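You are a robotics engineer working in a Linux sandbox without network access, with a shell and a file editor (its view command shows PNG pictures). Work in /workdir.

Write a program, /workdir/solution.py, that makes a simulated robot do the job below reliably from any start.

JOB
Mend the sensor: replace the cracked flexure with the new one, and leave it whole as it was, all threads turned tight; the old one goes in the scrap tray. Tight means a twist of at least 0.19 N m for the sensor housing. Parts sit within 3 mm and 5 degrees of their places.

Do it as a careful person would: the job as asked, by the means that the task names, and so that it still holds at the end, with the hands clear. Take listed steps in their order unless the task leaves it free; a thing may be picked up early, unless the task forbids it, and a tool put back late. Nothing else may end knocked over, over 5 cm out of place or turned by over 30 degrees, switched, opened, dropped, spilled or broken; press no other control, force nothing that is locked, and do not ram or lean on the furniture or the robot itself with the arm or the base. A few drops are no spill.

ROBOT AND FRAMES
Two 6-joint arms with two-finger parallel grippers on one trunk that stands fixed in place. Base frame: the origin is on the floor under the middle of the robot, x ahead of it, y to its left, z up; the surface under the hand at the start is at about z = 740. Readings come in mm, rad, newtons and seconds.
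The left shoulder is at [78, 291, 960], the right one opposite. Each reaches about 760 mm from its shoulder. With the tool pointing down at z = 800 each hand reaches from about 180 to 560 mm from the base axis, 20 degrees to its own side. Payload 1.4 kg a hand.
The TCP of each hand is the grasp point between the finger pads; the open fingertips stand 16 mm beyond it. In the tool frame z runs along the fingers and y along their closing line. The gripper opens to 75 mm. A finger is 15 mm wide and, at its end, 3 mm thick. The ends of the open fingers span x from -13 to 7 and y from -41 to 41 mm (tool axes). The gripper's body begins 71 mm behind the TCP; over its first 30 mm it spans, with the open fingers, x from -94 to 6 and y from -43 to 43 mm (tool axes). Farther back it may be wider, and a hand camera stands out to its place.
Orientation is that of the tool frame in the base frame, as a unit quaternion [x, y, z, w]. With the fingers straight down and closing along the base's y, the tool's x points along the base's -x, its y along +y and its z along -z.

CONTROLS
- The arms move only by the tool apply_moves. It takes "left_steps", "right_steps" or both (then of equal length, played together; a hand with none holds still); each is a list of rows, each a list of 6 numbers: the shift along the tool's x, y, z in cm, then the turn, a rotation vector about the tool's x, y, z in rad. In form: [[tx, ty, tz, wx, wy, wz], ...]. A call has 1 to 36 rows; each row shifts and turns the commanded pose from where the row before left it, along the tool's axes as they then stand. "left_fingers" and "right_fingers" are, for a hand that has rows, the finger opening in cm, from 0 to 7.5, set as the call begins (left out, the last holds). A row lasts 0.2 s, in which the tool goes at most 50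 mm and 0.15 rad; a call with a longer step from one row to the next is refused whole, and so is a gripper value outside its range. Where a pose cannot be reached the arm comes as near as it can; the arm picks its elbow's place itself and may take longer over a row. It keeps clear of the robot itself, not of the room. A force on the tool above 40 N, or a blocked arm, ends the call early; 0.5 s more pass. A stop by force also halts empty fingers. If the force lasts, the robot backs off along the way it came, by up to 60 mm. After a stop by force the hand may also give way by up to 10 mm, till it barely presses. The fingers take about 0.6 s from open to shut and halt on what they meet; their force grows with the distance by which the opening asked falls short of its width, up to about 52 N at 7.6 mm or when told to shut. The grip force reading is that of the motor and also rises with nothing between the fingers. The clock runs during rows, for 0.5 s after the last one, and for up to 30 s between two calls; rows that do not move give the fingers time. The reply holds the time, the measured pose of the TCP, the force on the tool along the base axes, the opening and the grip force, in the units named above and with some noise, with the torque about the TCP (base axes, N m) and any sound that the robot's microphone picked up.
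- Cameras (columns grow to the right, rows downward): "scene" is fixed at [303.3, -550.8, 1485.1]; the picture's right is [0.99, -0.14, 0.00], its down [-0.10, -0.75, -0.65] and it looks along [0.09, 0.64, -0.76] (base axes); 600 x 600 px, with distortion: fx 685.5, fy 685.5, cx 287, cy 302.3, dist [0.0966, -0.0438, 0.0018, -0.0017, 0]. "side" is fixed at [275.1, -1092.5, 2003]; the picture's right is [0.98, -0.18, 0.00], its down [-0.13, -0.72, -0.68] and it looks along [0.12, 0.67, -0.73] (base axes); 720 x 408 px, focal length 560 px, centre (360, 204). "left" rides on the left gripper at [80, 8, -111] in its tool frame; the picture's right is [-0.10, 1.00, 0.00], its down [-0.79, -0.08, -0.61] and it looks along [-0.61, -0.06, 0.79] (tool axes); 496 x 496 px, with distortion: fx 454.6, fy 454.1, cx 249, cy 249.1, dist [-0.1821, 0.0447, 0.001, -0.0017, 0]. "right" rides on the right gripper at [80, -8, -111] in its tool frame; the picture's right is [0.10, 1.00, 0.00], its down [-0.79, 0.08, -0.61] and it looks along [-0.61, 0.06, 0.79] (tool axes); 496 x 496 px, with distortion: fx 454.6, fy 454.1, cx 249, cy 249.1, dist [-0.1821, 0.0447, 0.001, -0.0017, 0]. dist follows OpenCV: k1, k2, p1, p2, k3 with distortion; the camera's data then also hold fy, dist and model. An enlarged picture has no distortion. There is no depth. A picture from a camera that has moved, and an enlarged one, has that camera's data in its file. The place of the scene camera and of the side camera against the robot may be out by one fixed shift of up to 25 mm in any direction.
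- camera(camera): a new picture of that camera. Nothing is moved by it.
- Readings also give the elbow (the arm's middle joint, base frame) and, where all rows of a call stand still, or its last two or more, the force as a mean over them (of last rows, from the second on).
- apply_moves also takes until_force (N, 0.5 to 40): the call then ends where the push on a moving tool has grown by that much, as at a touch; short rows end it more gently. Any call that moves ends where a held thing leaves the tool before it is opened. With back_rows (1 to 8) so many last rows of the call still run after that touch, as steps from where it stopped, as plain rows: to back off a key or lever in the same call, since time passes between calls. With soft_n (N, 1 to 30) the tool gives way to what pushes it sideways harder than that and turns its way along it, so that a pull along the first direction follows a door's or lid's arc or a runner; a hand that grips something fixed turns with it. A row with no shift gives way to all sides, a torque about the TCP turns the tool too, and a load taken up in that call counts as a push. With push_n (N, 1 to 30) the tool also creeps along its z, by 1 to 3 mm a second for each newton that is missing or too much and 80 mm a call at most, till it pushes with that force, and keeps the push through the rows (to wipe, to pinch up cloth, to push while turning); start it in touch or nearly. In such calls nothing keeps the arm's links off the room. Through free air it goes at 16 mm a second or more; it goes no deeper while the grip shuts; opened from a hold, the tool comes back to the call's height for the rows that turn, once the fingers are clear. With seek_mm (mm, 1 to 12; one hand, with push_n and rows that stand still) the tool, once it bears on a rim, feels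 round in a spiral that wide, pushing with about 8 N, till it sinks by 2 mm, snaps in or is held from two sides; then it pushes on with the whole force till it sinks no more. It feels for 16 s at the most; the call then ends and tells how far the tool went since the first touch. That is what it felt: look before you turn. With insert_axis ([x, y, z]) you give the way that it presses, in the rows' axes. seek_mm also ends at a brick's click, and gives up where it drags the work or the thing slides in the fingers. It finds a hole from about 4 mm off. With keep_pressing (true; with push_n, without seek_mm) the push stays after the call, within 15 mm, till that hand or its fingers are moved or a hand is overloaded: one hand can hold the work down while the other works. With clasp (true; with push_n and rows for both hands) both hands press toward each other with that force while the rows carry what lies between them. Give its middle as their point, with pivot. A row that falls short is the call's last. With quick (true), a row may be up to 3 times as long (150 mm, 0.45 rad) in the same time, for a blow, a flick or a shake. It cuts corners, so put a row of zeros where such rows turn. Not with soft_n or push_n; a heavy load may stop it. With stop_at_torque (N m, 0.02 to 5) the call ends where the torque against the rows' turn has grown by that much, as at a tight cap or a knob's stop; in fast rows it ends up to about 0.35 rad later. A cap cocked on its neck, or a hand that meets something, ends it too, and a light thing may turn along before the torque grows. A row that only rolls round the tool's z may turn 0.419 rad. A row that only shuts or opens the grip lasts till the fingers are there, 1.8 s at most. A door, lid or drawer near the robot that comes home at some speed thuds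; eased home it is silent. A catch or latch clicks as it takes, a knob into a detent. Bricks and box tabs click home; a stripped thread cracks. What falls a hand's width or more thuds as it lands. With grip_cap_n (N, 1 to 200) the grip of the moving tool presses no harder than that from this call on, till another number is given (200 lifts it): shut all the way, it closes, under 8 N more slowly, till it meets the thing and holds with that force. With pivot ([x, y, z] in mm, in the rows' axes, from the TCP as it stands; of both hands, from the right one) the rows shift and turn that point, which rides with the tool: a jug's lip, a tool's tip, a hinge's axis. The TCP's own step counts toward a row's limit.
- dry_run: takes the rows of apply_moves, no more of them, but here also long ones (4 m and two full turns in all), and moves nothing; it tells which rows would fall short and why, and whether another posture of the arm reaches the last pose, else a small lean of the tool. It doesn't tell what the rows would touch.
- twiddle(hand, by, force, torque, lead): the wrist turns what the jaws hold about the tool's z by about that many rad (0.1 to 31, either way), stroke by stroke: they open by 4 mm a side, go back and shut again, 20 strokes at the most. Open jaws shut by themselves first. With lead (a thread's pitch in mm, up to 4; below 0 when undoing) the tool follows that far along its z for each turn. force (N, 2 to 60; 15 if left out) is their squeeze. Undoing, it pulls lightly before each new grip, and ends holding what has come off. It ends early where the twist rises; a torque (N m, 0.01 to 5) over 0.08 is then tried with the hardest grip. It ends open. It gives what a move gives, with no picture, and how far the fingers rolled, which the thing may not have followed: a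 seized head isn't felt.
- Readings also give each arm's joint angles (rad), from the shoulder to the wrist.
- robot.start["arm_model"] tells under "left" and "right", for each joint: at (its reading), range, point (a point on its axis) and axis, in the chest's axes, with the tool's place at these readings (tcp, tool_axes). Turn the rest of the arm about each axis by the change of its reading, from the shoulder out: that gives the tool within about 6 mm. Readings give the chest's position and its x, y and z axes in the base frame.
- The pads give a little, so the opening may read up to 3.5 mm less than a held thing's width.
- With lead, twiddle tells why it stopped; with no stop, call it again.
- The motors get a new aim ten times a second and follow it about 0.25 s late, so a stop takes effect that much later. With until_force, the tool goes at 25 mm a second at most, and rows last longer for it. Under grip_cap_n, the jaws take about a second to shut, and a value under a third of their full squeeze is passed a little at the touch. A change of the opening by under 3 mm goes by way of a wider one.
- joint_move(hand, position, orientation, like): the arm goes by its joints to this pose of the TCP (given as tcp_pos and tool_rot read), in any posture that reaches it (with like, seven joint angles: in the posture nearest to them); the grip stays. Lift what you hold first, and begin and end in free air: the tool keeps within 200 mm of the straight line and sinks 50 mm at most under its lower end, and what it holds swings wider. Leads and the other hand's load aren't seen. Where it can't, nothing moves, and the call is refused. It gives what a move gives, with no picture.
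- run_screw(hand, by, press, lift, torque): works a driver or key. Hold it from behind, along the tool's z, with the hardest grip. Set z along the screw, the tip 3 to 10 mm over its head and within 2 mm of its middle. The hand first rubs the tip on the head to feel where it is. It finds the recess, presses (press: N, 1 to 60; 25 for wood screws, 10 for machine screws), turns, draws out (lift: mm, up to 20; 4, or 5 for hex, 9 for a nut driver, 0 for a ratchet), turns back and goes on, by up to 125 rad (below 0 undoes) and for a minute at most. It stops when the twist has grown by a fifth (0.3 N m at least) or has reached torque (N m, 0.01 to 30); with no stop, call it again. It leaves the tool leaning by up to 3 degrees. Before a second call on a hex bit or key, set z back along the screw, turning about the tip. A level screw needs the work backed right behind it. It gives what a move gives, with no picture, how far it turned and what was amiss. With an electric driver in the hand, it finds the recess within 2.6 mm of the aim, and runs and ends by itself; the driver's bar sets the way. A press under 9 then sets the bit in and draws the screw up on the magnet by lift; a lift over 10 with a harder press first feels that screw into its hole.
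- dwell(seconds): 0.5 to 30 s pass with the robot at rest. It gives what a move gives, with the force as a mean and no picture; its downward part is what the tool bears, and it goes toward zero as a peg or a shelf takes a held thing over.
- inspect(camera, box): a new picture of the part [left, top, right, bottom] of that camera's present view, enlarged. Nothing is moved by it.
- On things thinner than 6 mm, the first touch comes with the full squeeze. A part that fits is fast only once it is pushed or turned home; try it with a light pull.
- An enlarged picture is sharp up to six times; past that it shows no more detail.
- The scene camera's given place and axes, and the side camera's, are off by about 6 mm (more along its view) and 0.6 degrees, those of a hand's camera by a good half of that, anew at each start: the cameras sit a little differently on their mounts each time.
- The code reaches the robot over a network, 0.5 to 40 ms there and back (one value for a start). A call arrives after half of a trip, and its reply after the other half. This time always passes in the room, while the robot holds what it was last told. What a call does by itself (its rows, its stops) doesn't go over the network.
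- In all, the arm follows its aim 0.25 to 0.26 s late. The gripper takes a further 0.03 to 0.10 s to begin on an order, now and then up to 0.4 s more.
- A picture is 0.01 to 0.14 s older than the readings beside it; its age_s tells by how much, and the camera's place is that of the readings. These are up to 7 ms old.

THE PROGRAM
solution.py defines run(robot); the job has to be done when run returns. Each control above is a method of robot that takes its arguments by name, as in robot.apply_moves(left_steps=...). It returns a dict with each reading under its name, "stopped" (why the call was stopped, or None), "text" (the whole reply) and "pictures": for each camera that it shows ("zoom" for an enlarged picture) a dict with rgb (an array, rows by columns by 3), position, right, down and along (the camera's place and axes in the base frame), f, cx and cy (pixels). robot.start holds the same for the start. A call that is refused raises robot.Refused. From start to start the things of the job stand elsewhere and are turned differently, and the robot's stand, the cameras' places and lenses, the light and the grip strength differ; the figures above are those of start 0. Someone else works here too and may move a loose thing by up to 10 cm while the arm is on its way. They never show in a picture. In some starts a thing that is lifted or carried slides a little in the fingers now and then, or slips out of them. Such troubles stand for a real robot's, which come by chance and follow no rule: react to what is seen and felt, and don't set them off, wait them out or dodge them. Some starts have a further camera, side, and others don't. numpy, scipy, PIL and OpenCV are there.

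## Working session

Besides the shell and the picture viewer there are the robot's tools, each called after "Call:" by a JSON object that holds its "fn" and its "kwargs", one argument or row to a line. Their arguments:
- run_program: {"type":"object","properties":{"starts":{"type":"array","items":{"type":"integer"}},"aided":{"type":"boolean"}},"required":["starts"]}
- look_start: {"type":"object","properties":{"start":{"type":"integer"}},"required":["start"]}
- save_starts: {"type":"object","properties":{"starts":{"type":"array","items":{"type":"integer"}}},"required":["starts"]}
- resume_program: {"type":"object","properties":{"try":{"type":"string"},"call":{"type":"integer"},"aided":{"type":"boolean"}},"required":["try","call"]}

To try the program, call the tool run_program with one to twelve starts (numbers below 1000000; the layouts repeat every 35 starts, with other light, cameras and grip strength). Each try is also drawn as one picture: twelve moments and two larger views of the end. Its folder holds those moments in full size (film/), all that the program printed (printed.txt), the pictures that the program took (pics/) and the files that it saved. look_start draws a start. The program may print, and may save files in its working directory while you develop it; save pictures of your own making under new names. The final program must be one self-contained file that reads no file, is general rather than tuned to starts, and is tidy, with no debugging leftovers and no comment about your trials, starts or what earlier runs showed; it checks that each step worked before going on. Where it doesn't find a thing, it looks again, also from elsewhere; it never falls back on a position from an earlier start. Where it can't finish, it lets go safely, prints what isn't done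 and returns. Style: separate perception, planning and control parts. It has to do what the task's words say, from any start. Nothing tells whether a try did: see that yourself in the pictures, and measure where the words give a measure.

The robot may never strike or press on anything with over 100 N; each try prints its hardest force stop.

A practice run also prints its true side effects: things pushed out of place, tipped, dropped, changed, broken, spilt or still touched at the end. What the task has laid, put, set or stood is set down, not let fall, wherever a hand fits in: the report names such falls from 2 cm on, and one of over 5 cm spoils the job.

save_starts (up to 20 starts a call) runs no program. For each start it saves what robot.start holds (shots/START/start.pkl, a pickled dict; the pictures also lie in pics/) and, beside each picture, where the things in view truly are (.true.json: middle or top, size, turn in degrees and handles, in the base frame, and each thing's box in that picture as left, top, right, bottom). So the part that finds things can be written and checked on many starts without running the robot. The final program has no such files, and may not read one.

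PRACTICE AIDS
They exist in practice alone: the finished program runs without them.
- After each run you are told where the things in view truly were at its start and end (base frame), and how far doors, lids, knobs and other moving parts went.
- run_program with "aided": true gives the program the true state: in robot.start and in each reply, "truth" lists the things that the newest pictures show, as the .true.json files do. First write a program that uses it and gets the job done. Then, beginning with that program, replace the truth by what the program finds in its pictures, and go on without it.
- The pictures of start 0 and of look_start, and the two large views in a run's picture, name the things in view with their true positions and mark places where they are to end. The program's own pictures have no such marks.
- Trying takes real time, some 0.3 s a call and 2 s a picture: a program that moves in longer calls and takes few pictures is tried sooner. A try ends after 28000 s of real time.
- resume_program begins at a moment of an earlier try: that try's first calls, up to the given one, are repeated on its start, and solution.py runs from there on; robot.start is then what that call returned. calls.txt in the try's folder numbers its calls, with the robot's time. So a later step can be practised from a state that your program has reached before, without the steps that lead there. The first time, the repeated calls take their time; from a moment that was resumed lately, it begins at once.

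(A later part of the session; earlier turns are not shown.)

```bash
cd /workdir; cat src/g_job.py
```

```text
# ======================================================================== handling

GRIP, TURNING_GRIP, HARD_GRIP = 40, 28, 45  # N
TIGHT = 0.33  # N m as read: the twist asked for, the joints' friction and a reserve
NUDGES = [(0, 0), (0, 0), (1.6, 0), (-1.6, 0), (0, 1.6), (0, -1.6)]


class Fitter(Worker):
    """Takes, carries, sets down and screws the sensor's parts."""

    def grip(self, hand, pile, force):
        hand.close(force)
        if abs(hand.gap - pile.width + 0.8) > 2.5:
            gap = hand.gap
            self.planner.failed.append((hand.side, hand.pose))
            hand.open(pile.opening)
            raise Trouble(f"the fingers shut to {gap:.0f} mm, not on the {pile.name}")

    def approach(self, hand, pile, grasp, unsure=()):
        """Bring the open fingers round a pile, looking at it on the way."""
        planned, fitted = pile.T, pile not in self.bench.piles
        self.travel(hand, backed(planned @ grasp, FAR), pile.opening, [planned @ grasp])
        for back in (NEAR, 0.0, None):
            view = self.sight(hand, unsure)
            if not fitted and not self.observe(view, pile, 130 if back else 0):
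                if back is not None:
                    self.planner.failed.append((hand.side, planned @ grasp))
                    self.lose(pile)
                    raise Trouble(f"the {pile.name} is not where it was")
            change = offset(planned, pile.T)
            if norm(change[:3]) > 15 or norm(change[3:]) > 0.2:
                raise Trouble(f"the {pile.name} lies otherwise than was thought")
            if back is not None:
                hand.make_up()
                if hand.go(backed(pile.T @ grasp, back), 10 if back else 5, until_force=12):
                    self.planner.failed.append((hand.side, planned @ grasp))
                    hand.retreat(20)
                    raise Trouble(f"the fingers met something on the way to the {pile.name}")
        hand.settle(pile.T @ grasp, 1.0)
        note('at grasp', offset(pile.T @ grasp, hand.pose) * DEG)  #D

    def lift(self, hand, pile):
        """Take the gripped pile out of what it sits in."""
        bench = self.bench
        hand.load, hand.held = pile, centred(inv(hand.pose) @ pile.T, pile)
        pile.hints, pile.fallen, pile.misses = [Site("origin", pile.T, pile.depth)], False, 0
        bench.tower = [part for part in bench.tower if part not in pile.parts]
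        bench.piles = [other for other in bench.piles if other is not pile]
        top = hand.pose[2, 3] + pile.depth + 17
        for _ in range(4):
            if not hand.shift(top - hand.pose[2, 3], 5, until_force=15):
                self.sight(hand)
                return
            hand.aim = displaced(hand.aim, offset(hand.aim, hand.reading) * [1, 1, 0, 0, 0, 0])
        raise Trouble(f"the {pile.name} does not come free")

    def fetch(self, hand, pile, grasp):
        self.use(hand)
        self.approach(hand, pile, grasp)
        self.grip(hand, pile, GRIP)
        self.lift(hand, pile)

    def lower(self, hand, tool, beyond):
        """Go down towards the pose tool until the load bears. Returns how high over it that was."""
        for force, pace in ((8, 3), (10, 1.5), (13, 1.5), (13, 1.5), (13, 1.5)):
            before = hand.pose[2, 3]
            touched = hand.go(raised(tool, -beyond), pace, until_force=force)
            height = hand.pose[2, 3] - tool[2, 3]
            if not touched or height < 3 or (before - hand.pose[2, 3] < 2 and force > 10):
                break
        note('lowered', height, offset(tool, hand.pose) * DEG)  #D
        return height

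    def bring(self, hand, site, turn):
        """Carry the load to its site and lower it until it rests there."""
        pile, snug, planned = hand.load, site.kind in ("base", "spares"), site.T

        def tool(height, nudge=(0, 0)):
            return pose([*nudge, height]) @ spun(site.T, turn) @ inv(hand.held)

        def look():
            view = self.sight(hand)
            if site.kind in ("tray", "spares"):
                on_fixture = inv(getattr(self.bench, site.kind)) @ site.T
                if not self.observe_site(view, site.kind):
                    self.last_seen.append(site.T[:3, 3])
                    setattr(self.bench, site.kind, None)
                    raise Trouble(f"the {site.kind} is not where it was")
                site.T = getattr(self.bench, site.kind) @ on_fixture
                if apart(site.T, planned) > 20:
                    raise Trouble(f"the {site.kind} lies otherwise than was thought")
            hand.make_up()

        pile.hints.append(Site(site.kind, spun(site.T, turn), site.depth))
        inject(self, hand, backed(tool(site.depth + 12), 18))  #D
        self.travel(hand, backed(tool(site.depth + 12), 18), then=[tool(site.depth + 5), tool(-6)])
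        look()
        for nudge in NUDGES if snug else NUDGES[:1]:
            hand.go(tool(site.depth + 12, nudge), 8)
            if snug:
                look()
                hand.go(tool(site.depth + 4, nudge), 4)
                hand.settle(tool(site.depth + 4, nudge), height=False)
                if self.robot.truth: self.robot.camera(camera='scene'); note('over site', truth_of(self.robot, pile, hand.pose @ hand.held), offset(tool(site.depth + 4, nudge), hand.pose) * DEG)  #D
            height = self.lower(hand, tool(0, nudge), 7 if snug else 12)
            if height < (4.5 if snug else 7):
                return
            hand.shift(site.depth + 20 - height, 5)
        self.planner.failed.append((hand.side, tool(0)))
        pile.misses += 1
        if site.kind == "table":
            self.suspect(site.T[:3, 3], 50)
        raise Trouble(f"the {pile.name} does not go down into its place")

    def release(self, hand, depth):
        """Open the fingers where the load now rests."""
        pile, hand.load = hand.load, None
        pile.T, pile.depth = hand.pose @ hand.held, depth
        self.bench.piles.append(pile)
        hand.open(pile.opening)

    def put(self, hand, site, turn):
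        """Set the load down in its site, and see that it stays there."""
        pile = hand.load
        self.bring(hand, site, turn)
        self.release(hand, site.depth)
        if site.kind == "tray":
            pile.T = at_height(levelled(pile.T, (0, 0, 0)), TABLE + TRAY_FLOOR)
        hand.retreat(45)
        further = (self.look_at(pile.T[:3, 3], 210, swing) for swing in (0.0, 0.7))
        if not any(view and self.observe(view, pile) for view in itertools.chain([self.sight(hand)], further)):
            self.lose(pile)
            raise Trouble(f"the {pile.name} is not seen where it was put")

    # ---- the housing's thread

    def turner(self, hand, pitch, yaw):
        """The tool's pose round the housing, as far as that is now unscrewed."""
        height = HOUSING.seat + np.clip(self.bench.unscrewed * LEAD, 0, THREAD_LENGTH)
        return pose(self.bench.base[:3, 3] + height * UP) @ grasp_of(HOUSING, yaw, pitch)

    def swing(self, hand, pitch, yaw, push=0.0, held=True, **options):
        """Turn the tool round the housing to this yaw. Tells whether the twist asked for stopped it."""
        bench = self.bench
        start = yaw + wrap(yaw_of(hand.pose) - yaw) if abs(wrap(yaw_of(hand.pose) - yaw)) < 1 else self.unwound(hand)
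        turns = np.linspace(0, yaw - start, int(abs(yaw - start) / 0.135) + 2)[1:]
        hand.trim = np.zeros(6)
        stopped = hand.follow([raised(self.turner(hand, pitch, start + turn), held * turn * LEAD - push) for turn in turns],
                              **options)
        if held:
            bench.unscrewed += (self.unwound(hand) if stopped else yaw) - start
        return stopped

    def unwound(self, hand):
        bearing = hand.chain.bearing(self.bench.base[:3, 3])
        return bearing + wrap(yaw_of(hand.pose) - bearing)

    def regrip(self, hand, pitch, yaw, force, look=True):
        """Let go of the housing, turn the open fingers back to this yaw and take it again."""
        hand.open(75)
        self.swing(hand, pitch, yaw, held=False)
        if look:
            self.sight(hand, [HOUSING])
        hand.settle(self.turner(hand, pitch, yaw), 1.5)
        self.grip(hand, Pile([HOUSING], None), force)

    def reach_housing(self, hand, pitch, start, end):
        """Bring the open fingers round the housing, having seen the base from both ends of the stroke."""
        self.use(hand)
        for yaw in (end, (start + end) / 2):
            self.travel(hand, backed(self.turner(hand, pitch, yaw), FAR - 15), 75)
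            self.sight(hand, [HOUSING] * (not self.bench.tight))
        grasp = grasp_of(HOUSING, start, pitch)
        pile = Pile([HOUSING], self.turner(hand, pitch, start) @ inv(grasp))
        self.approach(hand, pile, grasp, [HOUSING] * (not self.bench.tight))
        return pile

    def unscrew(self):
        """Turn the housing to the left until a light pull frees it, then lift it off."""
        bench, full = self.bench, THREAD_LENGTH / LEAD
        hand, pitch, low, high = self.planner.choose_arc(self.hands, self.busy)
        pile = self.reach_housing(hand, pitch, low, high)
        self.grip(hand, pile, HARD_GRIP if bench.tight else TURNING_GRIP)
        bench.tight = False
        for stroke in range(24):
            nearly = bench.unscrewed + high - low > full - 2
            self.swing(hand, pitch, high, -2.5 * nearly, **({"stop_at_torque": 0.3} if nearly else {}))
            note('stroke', bench.unscrewed, hand.twist, truth_of(self.robot, pile, None, True))  #D
            if nearly:
                start = hand.pose[2, 3]
                hand.shift(13, 3, until_force=12)
                note('pull', hand.pose[2, 3] - start)  #D
                if hand.pose[2, 3] - start > 6:
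                    pile.T = hand.pose @ inv(grasp_of(HOUSING, yaw_of(hand.pose), pitch))
                    pile.depth = TABLE + PIN_TOP - pile.T[2, 3]
                    return self.lift(hand, pile)
                hand.go(self.turner(hand, pitch, self.unwound(hand)))
            if bench.unscrewed > full + 12:
                break
            self.regrip(hand, pitch, low, TURNING_GRIP, stroke < 2)
        hand.open(75)
        raise Trouble("the housing does not come off its thread")

    def start_thread(self, hand):
        """Set the held housing on its thread, with the wrist wound back for the first stroke."""
        bench, site = self.bench, self.bench.seat(HOUSING)
        _, pitch, low, high = self.planner.choose_arc([hand], hand)
        turn = self.planner.choose_site(hand, [site], (low + high) / 2)[1]
        if turn is None:
            raise Trouble("the housing cannot be brought to the base as it is held")
        self.bring(hand, site, turn)
        self.release(hand, site.depth)
        bench.tower.append(bench.piles.pop().foot)
        bench.unscrewed, bench.tight = THREAD_LENGTH / LEAD, False

    def screw(self):
        """Turn the housing to the right until it seats, then on until the twist shows it tight."""
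        bench = self.bench
        hand, pitch, low, high = self.planner.choose_arc(self.hands, self.busy)
        pile = self.reach_housing(hand, pitch, high, low)
        self.grip(hand, pile, TURNING_GRIP)
        for stroke in range(24):
            stopped = self.swing(hand, pitch, low, 2.0 * (stroke < 2), stop_at_torque=0.22)
            note('stroke', bench.unscrewed, hand.twist, stopped, truth_of(self.robot, pile, None, True))  #D
            if stopped and self.tighten(hand, pitch, low, high):
                hand.open(75)
                return self.check_seat(hand)
            if bench.unscrewed < -12:
                break
            self.regrip(hand, pitch, high, TURNING_GRIP, stroke < 2)
        hand.open(75)
        raise Trouble("the housing does not get tight")

    def check_seat(self, hand):
        """See that the tight housing has come all the way down; if not, take it off for a new start."""
        bench, pile = self.bench, Pile([HOUSING], raised(self.bench.base, HOUSING.seat))
        hand.retreat(FAR)
        seen = self.observe(self.sight(hand, [HOUSING]), pile)
        high = pile.T[2, 3] - TABLE - HOUSING.seat
        note('housing seat', seen, high, np.degrees(lean_of(pile.T)), bench.unscrewed)  #D
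        if seen and high > 3.0 and bench.unscrewed > 6:
            self.unscrew()
            raise Trouble("the housing jammed before it was home")
        bench.unscrewed, bench.tight = 0.0, True

    def tighten(self, hand, pitch, low, high):
        """Turn on against the resistance that was met. Tells whether the twist stays high enough."""
        if self.unwound(hand) < low + 0.7:
            self.regrip(hand, pitch, (low + high) / 2, TURNING_GRIP, False)
        twists = []
        for _ in range(3):
            self.swing(hand, pitch, self.unwound(hand) - 0.22)
            twists.append(hand.twist)
        note('tighten', twists, truth_of(self.robot, Pile([HOUSING], None), None, True))  #D
        return min(twists[1:]) > TIGHT


def centred(held, pile):
    """The pose of a pile in the tool's frame, with its middle drawn onto the fingers' middle."""
    return pose([0, -apply(held, (pile.foot.tip + 5) * UP)[1], 0]) @ held


# ============================================================================= job

MAX_STEPS, MAX_TROUBLES, MAX_REPEATS = 120, 16, 5


class Job(Fitter):
    """Works from the state of the bench towards the mended sensor, one checked step at a time."""

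    def sites_for(self, pile):
        """Where a pile should go now; none if it is to wait on the table."""
        bench = self.bench
        if pile.parts == [OLD]:
            return bench.tray_sites()
        due = OLD not in bench.tower and pile.foot is MENDED[len(bench.tower)] and pile.misses < 2
        due &= not any(other is not pile and apart(other.T, bench.base) < 60 for other in bench.astray())
        due &= bench.tight or HOUSING not in bench.tower
        due &= pile.foot is STYLUS or pile.T is None or lean_of(pile.T) < ON_SIDE
        return [bench.seat(pile.foot)] if due else [bench.site("spares")] if pile.foot is STYLUS else []

    def spots(self):
        """Free spots on the table; the hand looks round for more while there are none."""
        for x, y in ((-120, 90), (-120, -90), (90, -90), (90, 90)):
            spots = self.bench.free_spots()
            if spots and spots[0].price < 3.5:
                break
            self.look_at(apply(self.bench.base, [x, y, 0]), 300)
        return self.bench.free_spots()

    def choices(self, pile):
        """Lists of sites for a pile, the best first. Last of all it may be laid on its side, to be taken anew."""
        yield self.sites_for(pile)
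        if pile.foot is STYLUS:
            yield [self.bench.site("spares")]
        spots = self.spots()
        yield spots[:5]
        yield spots[5:]
        if spots and len(pile.parts) == 1 and lean_of(pile.T) > ON_SIDE:
            yield self.planner.prone_sites(pile.foot, spots[:5])

    def take(self, pile):
        """Pick up a pile or, if it is hemmed in, one that stands in its way."""
        near = [other for other in self.bench.piles if other is not pile and other.T is not None
                and apart(other.T, pile.T) < 120 and not other.depth]
        for wanted in [pile, *sorted(near, key=lambda other: apart(other.T, pile.T))]:
            for sites in self.choices(wanted):
                hand, grasp = self.planner.choose_grasp(wanted, sites, self.busy)
                if hand:
                    return self.fetch(hand, wanted, grasp)
        if pile in self.bench.piles:
            self.lose(pile)
        raise Trouble(f"no hand can take the {pile.name}")

    def place(self, hand):
        """Bring the load to where it belongs or, failing that, to a free spot on the table."""
        bench, pile = self.bench, hand.load
        choices = (self.planner.choose_site(hand, sites) for sites in self.choices(pile))
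        site, turn = next((choice for choice in choices if choice[0]), (None, None))
        if site is None:
            pile.misses += 1
            raise Trouble(f"there is no room for the {pile.name}")
        if site.kind == "base" and pile.foot is HOUSING:
            return self.start_thread(hand)
        if site.kind == "table" and not pile.hints[0].depth:  # a detour, which is not to be made over and over
            self.planner.failed.append((hand.side, spun(site.T, turn) @ inv(hand.held)))
        self.put(hand, site, turn)
        if site.kind == "base":
            miss = offset(site.T, pile.T)
            note('seated', pile.name, miss * DEG)  #D
            if norm(miss[:2]) > 3 or abs(miss[2]) > 4.5 or lean_of(pile.T) > 0.07:
                raise Trouble(f"the {pile.name} does not sit right")
            bench.piles.remove(pile)
            bench.tower += pile.parts
            self.planner.failed.clear()
        elif pile.misses > 1 and pile.foot.pinned:
            self.lose(pile)  # its rings may not lie as was thought, so they are looked at afresh, one by one
        elif pile.foot is OLD and len(pile.parts) > 1:
            bench.piles.remove(pile)
            bench.piles += [Pile([OLD], pile.T), Pile(pile.parts[1:], pile.T @ pile.place_of(SPACER), fallen=True)]
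        pile.misses = 0

    def take_off_top(self):
        bench = self.bench
        top, new, socket = bench.tower[-1], bench.pile_of(NEW), bench.site("spares")
        if top is HOUSING:
            self.spots()
            return self.unscrew()
        if top is STYLUS and self.planner.hems_in(Pile([STYLUS], socket.T), new):
            return self.take(new)
        parts = [top] if top in (STYLUS, OLD) else bench.tower[1:]
        site = bench.seat(parts[0])
        self.take(Pile(parts, site.T, site.depth))

    def scrapped(self):
        pile, tray = self.bench.pile_of(OLD), self.bench.tray
        if pile is None or pile.T is None or tray is None:
            return False
        return np.abs(apply(inv(tray), pile.T[:3, 3])[:2]).max() < 32 and pile.T[2, 3] < TABLE + TRAY_FLOOR + 8

    def step(self):
        """Do what comes next. Tells whether anything was left to do."""
        bench, holder = self.bench, next((hand for hand in self.hands if hand.load), None)
        if self.must_search():
            self.search()
        elif holder:
            self.place(holder)
        elif bench.astray():
            self.take(bench.astray()[0])
        elif OLD in bench.tower:
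            self.take_off_top()
        elif not self.scrapped():
            self.take(bench.pile_of(OLD))
        elif HOUSING in bench.tower and not bench.tight:
            self.screw()
        elif bench.tower != MENDED:
            self.take(bench.pile_of(MENDED[len(bench.tower)]))
        else:
            return False
        return True

    def recover(self):
        """After a failed step: see whether each load is still in the fingers, and how."""
        for hand in self.hands:
            if hand.load:
                snapshot(self.robot, 'recover')  #D
                try:
                    hand.play([hand.aim] * 3)
                    if hand.gap > 3 and hand.load.misses < 3:
                        self.sight(hand)
                        continue
                except Trouble:
                    pass
                self.let_go(hand)
                snapshot(self.robot, 'lost')  #D

    def let_go(self, hand):
        """Count the load as missing. What is still in the fingers is set down by feel on a free spot."""
        pile = hand.load
        pile.T = hand.pose @ hand.held
        self.lose(pile)
        if hand.gap > 3:
            hand.held, hand.blind = inv(hand.pose) @ raised(pile.T, pile.foot.tip - pile.height), True
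            try:
                site, turn = self.planner.choose_site(hand, self.spots())
                if site:
                    self.travel(hand, raised(spun(site.T, turn), 15) @ inv(hand.held))
            except Trouble as trouble:
                print(f"The {pile.name} is set down where it is: {trouble}.")
            hand.load, hand.blind = None, False
            self.lower(hand, at_height(hand.pose, TABLE + 14), 0)
            self.suspect(hand.pose[:3, 3], 70)
        hand.load = None
        hand.open(pile.opening)
        hand.retreat(50)

    def undone(self):
        """What is still missing of the job, in words."""
        if self.bench is None or OLD in self.bench.tower:
            return ["the cracked flexure is still in the sensor"]
        left = [f"the {part.name} is not fitted" for part in MENDED if part not in self.bench.tower]
        left += ["the housing is not tight"] * (not self.bench.tight)
        return left + ["the cracked flexure is not in the scrap tray"] * (not self.scrapped())

    def work(self):
        if not self.bench:  #D
            self.find_sensor()  #D
        self.find_sensor()  #F
        troubles, shaken = collections.Counter(), False
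        for _ in range(MAX_STEPS):
            try:
                if shaken:
                    self.recover()
                shaken = False
                note('=== STEP', [p.name for p in self.bench.tower], [(p.name, None if p.T is None else p.T[:3, 3].round(1)) for p in self.bench.piles], [h.load and h.load.name for h in self.hands]); checkpoint(self, CALLS[0])  #D
                if not self.step():
                    return
            except MISHAPS as trouble:
                note('!!! TROUBLE', trouble, '' if isinstance(trouble, Trouble) else 'CRASH ' + __import__('traceback').format_exc())  #D
                troubles[str(trouble)] += getattr(trouble, "weight", 1.0)
                if sum(troubles.values()) > MAX_TROUBLES or troubles[str(trouble)] > MAX_REPEATS:
                    raise
                print(f"Trying again: {trouble}.")
                shaken = True
        raise Trouble("too many steps")

    def withdraw(self):
        for hand in self.hands:
            try:
                if hand.load:
                    self.let_go(hand)
                self.rest(hand)
            except MISHAPS as trouble:
                print(f"The {hand.side} hand stays where it is: {trouble}.")


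def run(robot):
    robot = Counted(robot)  #D
    job = Job(robot) if not RESUME else resumed(robot)  #D
    job = Job(robot)  #F
    try:
        job.work()
        print("The sensor is mended and the cracked flexure lies in the scrap tray.")
    except MISHAPS as trouble:
        print(f"Given up: {trouble}. Not done: {'; '.join(job.undone())}.")
    job.withdraw()
    note('END')  #D
```

```bash
cd /workdir; cat src/z_debug.py; cat dev/ed.py dev/lib.py dev/lg.sh dev/tr.sh; ls dev runs | head -120
```

```text
import pickle, os, time
np.set_printoptions(precision=2, suppress=True, linewidth=200)
CALLS = [0]; CLOCK = [0]; DEG = np.array([1, 1, 1, 57.3, 57.3, 57.3]); RESUME = None; T0 = time.time(); SHOWN = [0]
def note(*a):
    with open('log.txt', 'a') as f: f.write(f'[{CALLS[0]} {CLOCK[0]:.0f}s {time.time() - T0:.0f}] ' + ' '.join(f'{x:.2f}' if isinstance(x, (float, np.floating)) else str(x) for x in a).replace('np.float64', '').replace('array', '') + '\n')
def trace(h, aims, options):
    r = h.reply
    extra = [l for l in r.get('text', '').split('\n') if not l.startswith(('time_s', 'left_', 'right_', 'chest', 'left joints', 'right joints', 'truth', 'stops so far', 'stopped in'))]
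    with open('trace.txt', 'a') as f:
        f.write(f"[{CALLS[0]} {CLOCK[0]:.0f}s] {h.side[0]} n={len(aims)} {' '.join(f'{k[-7:]}={v:.2g}' for k, v in options.items())} p={h.pose[:3,3].round(1)} lag={(offset(h.aim,h.reading)*DEG).round(1)} yaw={np.degrees(yaw_of(h.pose)):.0f} F={r[h.side+'_force']} T={r[h.side+'_torque']} gap={h.gap} {(r.get('stopped') or '')[:110]} {' | '.join(extra)}\n")
    if any(extra) : note('  TEXT', ' | '.join(extra)[:300])
class Counted:
    def __init__(s, robot):
        s._r = robot; s.start = robot.start; s.Refused = robot.Refused; s.truth = {}; s.eat(robot.start)
    def eat(s, r):
        for t in r.get('truth') or []:
            if 'centre' in t: s.truth[t['name']] = t
    def __getattr__(s, n):
        def f(**k):
            CALLS[0] += 1; r = getattr(s._r, n)(**k); CLOCK[0] = r.get('time_s', CLOCK[0]); s.eat(r)
            return r
        return f
def truth_of(robot, pile, T, fresh=False):
    if not robot.truth: return ''
    if fresh: robot.camera(camera='scene')
    t = robot.truth.get({'housing': 'sensor housing'}.get(pile.foot.name, pile.foot.name)); S = robot.truth.get('_base')
    if t is None: return ''
    return f"TRUTH {t['centre']} yaw {t['yaw']} tilt {t['tilt']}" + ('' if T is None else f" mine {apply(T, pile.foot.height / 2 * UP).round(1)} yaw {np.degrees(yaw_of(T)):.0f} lean {np.degrees(lean_of(T)):.1f}")
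def snapshot(robot, tag):
    r = robot.camera(camera='scene'); show(View(r['pictures']['scene']), tag)
    note('SNAP', [(n, t['centre'], t['tilt']) for n, t in robot.truth.items() if any(k in n for k in ('flex', 'brass', 'gauge', 'pressure', 'housing', 'stylus'))])
def show(view, tag, *fits):
    os.makedirs('dbg', exist_ok=True); SHOWN[0] += 1
    im = cv2.resize((255 * (view.rgb[:, :, ::-1] / 255.) ** 0.7).astype(np.uint8), None, fx=1.5, fy=1.5, interpolation=cv2.INTER_CUBIC)
    for f in fits:
        if f is None or not hasattr(f, 'points'): continue
        for (u, v), g in zip(view.project(apply(f.T, f.points)), f.good):
            cv2.circle(im, (int(((u + .5) * 1.5 - .5) * 16), int(((v + .5) * 1.5 - .5) * 16)), 13, (0, 255, 0) if g else (0, 0, 255), -1, cv2.LINE_AA, 4)
    cv2.imwrite(f'dbg/{CALLS[0]:04d}_{SHOWN[0]:03d}_{tag}.jpg', im, [1, 85])
def keep(view, tag, **more):
    os.makedirs('views', exist_ok=True); d = dict(view.__dict__); d.pop('image')
    for k in ('rgb', 'blocked'): d[k] = cv2.imencode('.png', d[k])[1]
    pickle.dump((d, more), open(f'views/{CALLS[0]:04d}_{tag}.pkl', 'wb'))
def kept(path):
    d, more = pickle.load(open(path, 'rb')); v = View.__new__(View); v.__dict__.update(d)
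    v.rgb, v.blocked = cv2.imdecode(d['rgb'], -1), cv2.imdecode(d['blocked'], -1)
    v.image = balanced(cv2.GaussianBlur(np.sqrt(v.rgb.astype(np.float32) / 255), (0, 0), 0.7)); v.ground = np.median(v.image[:v.size[1] // 2:4, ::4], (0, 1)); return v, more
PARTS = dict(OLD=OLD, NEW=NEW, SPACER=SPACER, GAUGE=GAUGE, CLAMP=CLAMP, HOUSING=HOUSING, STYLUS=STYLUS)
class _P(pickle.Pickler):
    def persistent_id(s, o):
        if isinstance(o, Counted): return 'robot'
        if isinstance(o, Part): return [k for k, p in PARTS.items() if p is o][0]
        if isinstance(o, type) and globals().get(o.__name__) is o and o.__module__ == Counted.__module__: return o.__name__
def checkpoint(state, tag):
    os.makedirs('states', exist_ok=True)
    for h in state.hands: h.reply = None
    with open(f'states/{tag}.pkl', 'wb') as f: _P(f).dump((CALLS[0], state))
def restore(robot, path):
    class U(pickle.Unpickler):
        def persistent_load(s, k): return robot if k == 'robot' else globals()[k]
    CALLS[0], state = U(open(path, 'rb')).load(); return state
def resumed(robot):
    job = restore(robot, RESUME)
    for h in job.hands:
        if h.side + '_tcp_pos' in robot.start: h.read(robot.start)
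    return job

INJECT = {}; SEEN = {}
def inject(job, hand, goal):
    name = hand.load.foot.name; SEEN[name] = SEEN.get(name, 0) + 1
    plan = INJECT[int(abs(job.robot.start['left_tcp_pos'][0]) * 10) % len(INJECT)] if INJECT else {}
    if (name, SEEN[name]) not in plan: return
    rng = np.random.default_rng(int(abs(goal[0, 3]) * 1000)); hand.start_afresh()
    aims = hand.aims(job.planner.routes(hand, goal)[0]); k = int(len(aims) * rng.uniform(*plan[name, SEEN[name]]))
    pile, gap = hand.load, hand.gap
    hand.play(aims[:max(k, 1)]); hand.load = None
    note('INJECT', name, hand.pose[:3, 3])
    try: hand.play(aims[k:k + 3], gap + 5); hand.play([hand.aim] * 5); hand.close(25)
    finally: hand.load = pile
    raise Trouble('injected drop')
A,B,C,D,E,F,G,Z=['/workdir/src/'+n+'.py' for n in ('a_geometry','b_parts','c_vision','d_control','e_planning','f_scout','g_job','z_debug')]
def sub(f,a,b,n=1):
    s=open(f).read(); assert s.count(a)>=1,(f,a); assert n==0 or s.count(a)==1,('many',f,a); open(f,'w').write(s.replace(a,b))
def between(f,a,b,new):
    s=open(f).read(); i=s.index(a); j=s.index(b,i+1); open(f,'w').write(s[:i]+new+s[j:])
import glob,sys,time,json
for _f in sorted(glob.glob('/workdir/src/*.py')): exec(compile(''.join(l if not l.rstrip().endswith('#F') else '\n' for l in open(_f)),_f,'exec'))
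def draw(view,fits,k=1.5):
    im=cv2.resize((255*(view.rgb[:,:,::-1]/255.)**0.7).astype(np.uint8),None,fx=k,fy=k,interpolation=cv2.INTER_CUBIC)
    for f in fits:
        if f is None or not hasattr(f,'points'): continue
        for (u,v),g in zip(view.project(apply(f.T,f.points)),f.good):
            cv2.circle(im,(int(((u+.5)*k-.5)*16),int(((v+.5)*k-.5)*16)),13,(0,255,0) if g else (0,0,255),-1,cv2.LINE_AA,4)
    return im
def sheet(ims,n,S,out='/tmp/m.png'):
    ims=[cv2.resize(i,(S,S),interpolation=cv2.INTER_AREA) for i in ims]
    while len(ims)%n: ims.append(np.zeros((S,S,3),np.uint8))
    cv2.imwrite(out,np.vstack([np.hstack(ims[i:i+n]) for i in range(0,len(ims),n)]))
#!/bin/bash
# lg.sh run_start [from] [to]
awk -v a=${2:-0} -v b=${3:-99999} '{n=substr($1,2)+0; if (n>=a && n<=b) print}' /workdir/runs/$1/log.txt | grep -v -E "learn|mount|clue|  base|head pan|viewpoint|SNAP" | sed -e 's/brass spacer + gauge board + pressure ring/STACK/g' -e "s/ [0-9]*s [0-9]*\]/]/" -e "s/cracked flexure/OLD/g; s/new flexure/NEW/g; s/brass spacer/S/g; s/gauge board/G/g; s/pressure ring/C/g; s/  */ /g" -e "s/'cracked flexure', 'brass spacer', 'gauge board', 'pressure ring'/OLD+3/" | cut -c1-${W:-210}
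#!/bin/bash
awk -v a=${2:-0} -v b=${3:-99999} '{n=substr($1,2)+0; if (n>=a && n<=b) print}' /workdir/runs/$1/trace.txt | sed -e 's/stopped in row/row/' -e 's/the force on the tool changed by as much as was asked.*/TOUCH/' | cut -c1-${W:-230}
dev:
armobs.pkl
bare.py
base.py
bright.py
cal1.py
cal2.py
cal3.py
cal4.py
cal5.py
cal_finger.py
cal_plate.py
col.py
e1.py
e10.py
e11.py
e12.py
e2.py
e3.py
e4.py
e5.py
e6.py
e7.py
e8.py
e9.py
ed.py
ex.py
find1.py
ins.py
ins2.py
kin0.py
lg.sh
lib.py
meas.py
mont.py
mounts.pkl
plan1.py
plan2.py
slides.py
smoke.py
step1.py
t1.py
t24.py
tr.sh
tray1.py
vis0.py
x_touch.py

runs:
002_start0
003_start0
004_start0
005_start0
005_start1
005_start14
005_start2
006_start0
007_start0
008_start0
009_start0
010_start0
011_start0
012_start0
013_start0
014_start0
015_start0
016_start0
017_start0
018_start0
019_start0
019_start1
019_start2
019_start3
020_start0
020_start1
020_start2
021_start0
021_start1
021_start10
021_start11
021_start2
021_start3
021_start4
021_start5
021_start6
021_start7
021_start8
021_start9
022_start1
022_start11
022_start12
022_start13
022_start14
022_start15
022_start16
022_start17
022_start2
022_start5
022_start6
022_start8
023_start35
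023_start36
023_start38
023_start39
023_start40
023_start41
023_start44
023_start47
023_start50
023_start52
023_start53
023_start54
024_start54
025_start35
025_start36
025_start38
025_start39
025_start40
025_start41
025_start44
```

```bash
cd /workdir; W=190 dev/lg.sh 039_start126 | grep -v -E "  site|at grasp|lowered|  hold" | head -170
```

```text
[0] find base left ((0.882703777335984), 444, ([364.46, 86.46, 733.45]))
[0] find base right ((0.2329896907216495), 113, ([ 460.94, -298.71, 740.45]))
[0] === STEP ['OLD', 'S', 'G', 'C', 'housing', 'stylus'] [('NEW', None)] [None, None]
[14] observe NEW 0.96 243 [ 0.66 -0.45 -1.13 0.18 -0.87 -0.28] 
[17] site tray 0.82 110 [-0.28 -0.16 -0.64 -0.59 -0.18 -3.37]
[20] board 0.88 [315.91 -77.37 740. ] socket 0.93 257 [315.8 -76.3 742. ]
[20] === STEP ['OLD', 'S', 'G', 'C', 'housing', 'stylus'] [('NEW', ([260.3, 57.7, 740.2]))] [None, None]
[20] hems in 0.16 0.16
[20] grasp stylus 0.85 left 11.46
[31] hold stylus 0.94 106 [-0.51 -0.42 -1.03 0.36 -0.8 -0.08]
[31] === STEP ['OLD', 'S', 'G', 'C', 'housing'] [('NEW', ([260.3, 57.7, 740.2]))] ['stylus', None]
[31] site stylus 0.38 ('spares', ([360.85, -78.09, 747.89]), (0.8726646259971648))
[34] hold stylus 0.88 99 [ 0.19 0.07 -0.37 -0.03 -0.05 0. ]
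[34] site spares 0.90 162 [ 0.37 0.03 -0.82 -0.25 -0.24 0.2 ]
[36] hold stylus 0.90 101 [ 0.12 0.03 0.07 -0.01 0.02 -0.01]
[36] site spares 0.92 150 [ 0.11 0.43 0.65 0.01 -0.03 -0.14]
[42] observe stylus 0.92 94 [ 0.57 0.66 0.94 -0.5 -0.01 0.01] 
[42] === STEP ['OLD', 'S', 'G', 'C', 'housing'] [('NEW', ([260.3, 57.7, 740.2])), ('stylus', ([363.6, -77.5, 747.8]))] [None, None]
[42] arc 133.72 left 0.20 -2.36 1.14
[58] stroke 3.49 -0.04 
[65] stroke 7.00 -0.13 
[71] stroke 10.50 -0.08 
[76] stroke 14.00 -0.07 
[81] stroke 17.50 -0.03 
[82] pull -0.54
[88] stroke 21.01 -0.07 
[89] pull 9.33
[91] hold housing 0.96 134 [ 1.29 0.08 -0.55 -0.1 -0.44 0. ]
[91] === STEP ['OLD', 'S', 'G', 'C'] [('NEW', ([260.3, 57.7, 740.2])), ('stylus', ([363.6, -77.5, 747.8]))] ['housing', None]
[91] site housing 100.00 None
[91] site housing 2.91 ('table', ([294.46, 196.46, 740. ]), (0.0))
[94] hold housing 0.96 132 [ 0.06 -0.04 -0.18 -0.01 -0.05 -0. ]
[99] observe housing 0.85 163 [-1.64 0.22 -0.08 0.74 0.56 0.78] 
[99] === STEP ['OLD', 'S', 'G', 'C'] [('NEW', ([260.3, 57.7, 740.2])), ('stylus', ([363.6, -77.5, 747.8])), ('housing', ([293.8, 194.7, 740.3]))] [None, None]
[99] grasp STACK 100.00 None None
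[99] grasp STACK 3.60 left 11.46
[111] hold STACK 0.71 129 [-0.35 -0.1 -0.05 -0.14 -1.7 -0.35]
[111] === STEP ['OLD'] [('NEW', ([260.3, 57.7, 740.2])), ('stylus', ([363.6, -77.5, 747.8])), ('housing', ([293.8, 194.7, 740.3]))] ['STACK', None]
[111] site STACK 100.00 None
[111] site STACK 3.35 ('table', ([474.46, 171.46, 740. ]), (1.9198621771937623))
[113] !!! TROUBLE the left hand was stopped: stopped in row 16 (left hand): the held thing left the tool; the commanded pose is now the measured one 
[118] === STEP ['OLD'] [('NEW', ([260.3, 57.7, 740.2])), ('stylus', ([363.6, -77.5, 747.8])), ('housing', ([293.8, 194.7, 740.3])), ('C', None), ('G', None), ('S', None)] [None, None]
[124] observe C 0.85 163 [-3.64 3.42 2.02 -0.54 -0. 0.2 ] 
[127] observe G 0.97 61 [-0.23 -0.16 -1.1 0.06 0.84 0.21] 
[130] observe S 0.73 124 [ 1.98 -2.88 -0.53 1.08 1.77 0.32] 
[130] === STEP ['OLD'] [('NEW', ([260.3, 57.7, 740.2])), ('stylus', ([363.6, -77.5, 747.8])), ('housing', ([293.8, 194.7, 740.3])), ('C', ([484.6, 140.7, 751.8])), ('G', ([481.8, 122.7, 748.
[130] grasp C 100.00 None None
[130] grasp C 3.80 left 20.05
[133] observe C 0.84 92 [ 2.07 -1.54 -0.62 0.96 -0.65 -0.41] 
[135] observe C 0.75 88 [ 0.43 1.76 0.18 0.16 -0.29 0.03] 
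[137] observe C 0.78 98 [ 0. 0.22 0.33 0. -0.04 0.74] 
[143] hold C 0.81 130 [-0.64 -0.06 -1.83 0.03 0.37 -0.67]
[143] === STEP ['OLD'] [('NEW', ([260.3, 57.7, 740.2])), ('stylus', ([363.6, -77.5, 747.8])), ('housing', ([293.8, 194.7, 740.3])), ('G', ([481.8, 122.7, 748.2])), ('S', ([419.6, 116.6, 751.
[143] site C 100.00 None
[143] site C 3.51 ('table', ([334.46, 396.46, 740. ]), (0.3490658503988659))
[146] hold C 0.81 130 [ 0.09 -0.04 -0.09 0.08 0.23 -0.03]
[151] observe C 0.80 154 [ 0.62 0.18 0.38 0.43 -0.62 0.42] 
[151] === STEP ['OLD'] [('NEW', ([260.3, 57.7, 740.2])), ('stylus', ([363.6, -77.5, 747.8])), ('housing', ([293.8, 194.7, 740.3])), ('G', ([481.8, 122.7, 748.2])), ('S', ([419.6, 116.6, 751.
[151] grasp S 100.00 None None
[160] grasp S 4.38 left 31.51
[163] observe S 0.87 163 [-0.57 0.09 0.38 0.04 0.81 0.32] 
[165] observe S 0.74 136 [-0.3 0.09 0.11 -0.19 0.52 -0.25] 
[167] observe S 0.74 134 [-0.02 -0.32 -0.36 -0.14 0.11 0.22] 
[173] hold S 0.73 119 [-0.4 0.17 -1.3 -0.16 -1.4 0.05]
[173] === STEP ['OLD'] [('NEW', ([260.3, 57.7, 740.2])), ('stylus', ([363.6, -77.5, 747.8])), ('housing', ([293.8, 194.7, 740.3])), ('G', ([481.8, 122.7, 748.2])), ('C', ([334.3, 395.3, 742.
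[173] site S 100.00 None
[173] site S 3.21 ('table', ([474.46, -63.54, 740. ]), (0.3490658503988659))
[176] hold S 0.72 117 [-0.06 -0.15 0.34 0.48 -0.36 0.25]
[181] observe S 0.82 158 [-0.11 -2.6 -0.14 -0.04 -0.38 -0.13] 
[181] === STEP ['OLD'] [('NEW', ([260.3, 57.7, 740.2])), ('stylus', ([363.6, -77.5, 747.8])), ('housing', ([293.8, 194.7, 740.3])), ('G', ([481.8, 122.7, 748.2])), ('C', ([334.3, 395.3, 742.
[181] grasp G 100.00 None None
[193] grasp G 100.00 None None
[193] grasp G 100.00 None None
[193] grasp G 17.73 left 34.38
[196] observe G 0.82 135 [ 0.06 2.19 4.26 -0.99 -0.39 0.07] 
[198] observe G 0.84 133 [ 0.58 -0.84 0.62 1.43 0.16 -1.09] 
[200] !!! TROUBLE the fingers met something on the way to the G 
[200] === STEP ['OLD'] [('NEW', ([260.3, 57.7, 740.2])), ('stylus', ([363.6, -77.5, 747.8])), ('housing', ([293.8, 194.7, 740.3])), ('G', ([482.4, 124. , 753.1])), ('C', ([334.3, 395.3, 742.
[200] grasp G 100.00 None None
[212] grasp G 100.00 None None
[212] grasp G 100.00 None None
[212] grasp G 19.89 right 38.96
[230] observe G 0.85 143 [-3.51 0.45 -3.65 -1.34 0.74 0.14] 
[232] !!! TROUBLE the fingers met something on the way to the G 
[232] === STEP ['OLD'] [('NEW', ([260.3, 57.7, 740.2])), ('stylus', ([363.6, -77.5, 747.8])), ('housing', ([293.8, 194.7, 740.3])), ('G', ([478.9, 124.5, 749.5])), ('C', ([334.3, 395.3, 742.
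[232] grasp G 100.00 None None
[232] grasp G 100.00 None None
[232] grasp G 100.00 None None
[232] grasp G 24.99 left -45.84
[238] observe G 0.81 142 [ 0.71 -2.81 0.92 -0.26 1.67 1.98] 
[240] observe G 0.80 139 [ 0.3 0.16 0.36 0.03 -0.04 -1.16] 
[242] observe G 0.80 138 [-0.05 0.43 0.19 0.04 0.01 1.11] 
[247] hold G 0.90 130 [-0.9 -0.1 -0.52 -0.14 -0.11 0.19]
[247] === STEP ['OLD'] [('NEW', ([260.3, 57.7, 740.2])), ('stylus', ([363.6, -77.5, 747.8])), ('housing', ([293.8, 194.7, 740.3])), ('C', ([334.3, 395.3, 742.8])), ('S', ([476.7, -69.6, 742.
[247] site G 100.00 None
[247] site G 100.00 None
[247] site G 100.00 None
[247] site G 25.53 ('table', ([479.46, 47.46, 765.15]), (3.6651914291880923))
[250] hold G 0.83 120 [-0.76 -0.14 1.16 -0.12 0.01 -0.08]
[255] observe G 0.77 135 [-2.3 -0.06 3.46 1.07 -6.24 0.15] 
[255] === STEP ['OLD'] [('NEW', ([260.3, 57.7, 740.2])), ('stylus', ([363.6, -77.5, 747.8])), ('housing', ([293.8, 194.7, 740.3])), ('C', ([334.3, 395.3, 742.8])), ('S', ([476.7, -69.6, 742.
[255] grasp G 100.00 None None
[255] grasp G 100.00 None None
[255] grasp G 11.87 right -38.91
[260] observe G 0.73 153 [-1.63 2.45 -1.88 -0.59 0.29 0.75] 
[262] observe G 0.76 152 [ 0.06 -0.82 0.2 -1.13 -0.13 -0.5 ] 
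[264] observe G 0.78 141 [ 0.54 -0.91 0.51 0.79 -0.03 -1.06] 
[270] hold G 0.75 123 [ 0.18 -0.01 -0.37 0.63 -0.57 -0.06]
[270] === STEP ['OLD'] [('NEW', ([260.3, 57.7, 740.2])), ('stylus', ([363.6, -77.5, 747.8])), ('housing', ([293.8, 194.7, 740.3])), ('C', ([334.3, 395.3, 742.8])), ('S', ([476.7, -69.6, 742.
[270] site G 100.00 None
[270] site G 17.69 ('table', ([479.46, 56.46, 740. ]), (2.443460952792061))
[274] hold G 0.66 118 [-0.1 0.11 0.55 -0.95 -0.64 1.18]
[279] !!! TROUBLE the G does not go down into its place 
[282] hold G 0.67 120 [ 0.06 0.02 -0.15 -0.31 -0.05 0.29]
[282] === STEP ['OLD'] [('NEW', ([260.3, 57.7, 740.2])), ('stylus', ([363.6, -77.5, 747.8])), ('housing', ([293.8, 194.7, 740.3])), ('C', ([334.3, 395.3, 742.8])), ('S', ([476.7, -69.6, 742.
[282] site G 100.00 None
[282] site G 100.00 None
[282] site G 11.54 ('table', ([ 449.46, -143.54, 740. ]), (1.9198621771937623))
[285] hold G 0.71 128 [-0.02 -0.01 0.13 0.24 -0.12 -0.4 ]
[290] !!! TROUBLE the G does not go down into its place 
[293] hold G 0.70 126 [-0. 0.01 -0.01 -0.08 -0. -0.1 ]
[293] === STEP ['OLD'] [('NEW', ([260.3, 57.7, 740.2])), ('stylus', ([363.6, -77.5, 747.8])), ('housing', ([293.8, 194.7, 740.3])), ('C', ([334.3, 395.3, 742.8])), ('S', ([476.7, -69.6, 742.
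[293] site G 100.00 None
[293] site G 100.00 None
[293] site G 18.14 ('table', ([ 559.46, -128.54, 740. ]), (5.934119456780721))
[297] hold G 0.66 118 [ 0.13 -0. -0.5 -0.13 -0.38 -0.31]
[302] !!! TROUBLE the G does not go down into its place 
[304] site G 100.00 None
[310] === STEP ['OLD'] [('NEW', ([260.3, 57.7, 740.2])), ('stylus', ([363.6, -77.5, 747.8])), ('housing', ([293.8, 194.7, 740.3])), ('C', ([334.3, 395.3, 742.8])), ('S', ([476.7, -69.6, 742.
[317] observe G 0.72 126 [-1.13 1.86 2.31 -0.16 0.08 1.66] 
[317] === STEP ['OLD'] [('NEW', ([260.3, 57.7, 740.2])), ('stylus', ([363.6, -77.5, 747.8])), ('housing', ([293.8, 194.7, 740.3])), ('C', ([334.3, 395.3, 742.8])), ('S', ([476.7, -69.6, 742.
[317] grasp G 100.00 None None
[317] grasp G 100.00 None None
[317] grasp G 100.00 None None
[317] grasp G 69.80 left -45.84
[322] observe G 0.71 124 [-2.01 -1.82 1.74 -0.61 0.21 -0.92] 
[324] observe G 0.75 131 [-0.06 -0.43 0.55 0.26 0.01 -0.78] 
[326] observe G 0.79 137 [-0.61 0.92 0.19 -0.12 0.38 0.39] 
[332] hold G 0.89 127 [-0.23 -0.22 0.27 -0.65 0.32 -0.49]
[332] === STEP ['OLD'] [('NEW', ([260.3, 57.7, 740.2])), ('stylus', ([363.6, -77.5, 747.8])), ('housing', ([293.8, 194.7, 740.3])), ('C', ([334.3, 395.3, 742.8])), ('S', ([476.7, -69.6, 742.
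[332] site G 100.00 None
[332] site G 100.00 None
[332] site G 100.00 None
[332] site G 52.24 ('table', ([262.46, 341.66, 765.15]), (5.585053606381854))
[332] !!! TROUBLE the left hand has no way to where it should go 
[335] hold G 0.89 127 [-0.12 -0.07 0.19 0.61 -0.05 0.55]
[335] === STEP ['OLD'] [('NEW', ([260.3, 57.7, 740.2])), ('stylus', ([363.6, -77.5, 747.8])), ('housing', ([293.8, 194.7, 740.3])), ('C', ([334.3, 395.3, 742.8])), ('S', ([476.7, -69.6, 742.
[335] site G 100.00 None
[335] site G 100.00 None
[335] site G 100.00 None
[335] site G 57.29 ('table', ([259.46, 342.46, 765.15]), (5.585053606381854))
[335] !!! TROUBLE the left hand has no way to where it should go 
[338] hold G 0.90 130 [-0.12 0.02 0.2 0.53 -0.04 0.53]
[338] === STEP ['OLD'] [('NEW', ([260.3, 57.7, 740.2])), ('stylus', ([363.6, -77.5, 747.8])), ('housing', ([293.8, 194.7, 740.3])), ('C', ([334.3, 395.3, 742.8])), ('S', ([476.7, -69.6, 742.
[338] site G 100.00 None
[338] site G 100.00 None
[338] site G 100.00 None
[338] site G 100.00 None
[338] !!! TROUBLE there is no room for the G 
[341] hold G 0.87 126 [-0.14 0.01 0.23 -0.03 -0.02 -0.05]
[341] === STEP ['OLD'] [('NEW', ([260.3, 57.7, 740.2])), ('stylus', ([363.6, -77.5, 747.8])), ('housing', ([293.8, 194.7, 740.3])), ('C', ([334.3, 395.3, 742.8])), ('S', ([476.7, -69.6, 742.
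[341] site G 100.00 None
[341] site G 100.00 None
[341] site G 100.00 None
[341] site G 100.00 None
[341] !!! TROUBLE there is no room for the G 
[344] hold G 0.88 128 [-0.13 0.01 0.2 0.21 -0.04 0.25]
[344] === STEP ['OLD'] [('NEW', ([260.3, 57.7, 740.2])), ('stylus', ([363.6, -77.5, 747.8])), ('housing', ([293.8, 194.7, 740.3])), ('C', ([334.3, 395.3, 742.8])), ('S', ([476.7, -69.6, 742.
[344] site G 100.00 None
[344] site G 100.00 None
```

```bash
cd /workdir; tail -45 /tmp/test_shape.py; ls runs | tail -5; ls runs/040_start0
```

```text
    v.rgb, v.blocked = cv2.imdecode(d['rgb'], -1), cv2.imdecode(d['blocked'], -1)
    v.image = balanced(cv2.GaussianBlur(np.sqrt(v.rgb.astype(np.float32) / 255), (0, 0), 0.7)); v.ground = np.median(v.image[:v.size[1] // 2:4, ::4], (0, 1)); return v, more
PARTS = dict(OLD=OLD, NEW=NEW, SPACER=SPACER, GAUGE=GAUGE, CLAMP=CLAMP, HOUSING=HOUSING, STYLUS=STYLUS)
class _P(pickle.Pickler):
    def persistent_id(s, o):
        if isinstance(o, Counted): return 'robot'
        if isinstance(o, Part): return [k for k, p in PARTS.items() if p is o][0]
        if isinstance(o, type) and globals().get(o.__name__) is o and o.__module__ == Counted.__module__: return o.__name__
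def checkpoint(state, tag):
    os.makedirs('states', exist_ok=True)
    for h in state.hands: h.reply = None
    with open(f'states/{tag}.pkl', 'wb') as f: _P(f).dump((CALLS[0], state))
def restore(robot, path):
    class U(pickle.Unpickler):
        def persistent_load(s, k): return robot if k == 'robot' else globals()[k]
    CALLS[0], state = U(open(path, 'rb')).load(); return state
def resumed(robot):
    job = restore(robot, RESUME)
    for h in job.hands:
        if h.side + '_tcp_pos' in robot.start: h.read(robot.start)
    return job

INJECT = {}; SEEN = {}
def inject(job, hand, goal):
    name = hand.load.foot.name; SEEN[name] = SEEN.get(name, 0) + 1
    plan = INJECT[int(abs(job.robot.start['left_tcp_pos'][0]) * 10) % len(INJECT)] if INJECT else {}
    if (name, SEEN[name]) not in plan: return
    rng = np.random.default_rng(int(abs(goal[0, 3]) * 1000)); hand.start_afresh()
    aims = hand.aims(job.planner.routes(hand, goal)[0]); k = int(len(aims) * rng.uniform(*plan[name, SEEN[name]]))
    pile, gap = hand.load, hand.gap
    hand.play(aims[:max(k, 1)]); hand.load = None
    note('INJECT', name, hand.pose[:3, 3])
    try: hand.play(aims[k:k + 3], gap + 5); hand.play([hand.aim] * 5); hand.close(25)
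    finally: hand.load = pile
    raise Trouble('injected drop')

def run(robot):
    robot = Counted(robot); job = Job(robot); job.find_sensor()
    hand = job.hands[0]; job.use(hand); job.spots()
    print('base', job.bench.base[:3,3], [s.T[:2,3].round() for s in job.bench.free_spots()])
    for k,(yaw,pitch) in enumerate(((0.0,0.0),(0.0,0.5),(3.0-3.14,-0.5))):
        job.travel(hand, hand.trunk @ tool_pose([380,40,960], yaw, pitch), 50)
        r = robot.camera(camera='scene'); v = View(r['pictures']['scene']); uv = v.project(hand.reading[:3,3] - 80*hand.reading[:3,2])
        z = robot.inspect(camera='scene', box=[int(uv[0]-130),int(uv[1]-130),int(uv[0]+130),int(uv[1]+130)])
        pickle.dump((z['pictures'], hand.reading, hand.pose, hand.trunk, hand.gap), open(f'shape{k}.pkl','wb'))
039_start133
039_start134
039_start135
039_start136
040_start0
calls.txt
dbg
film
film.png
log.txt
pics
printed.txt
shape0.pkl
shape1.pkl
solution.py
trace.txt
views
```

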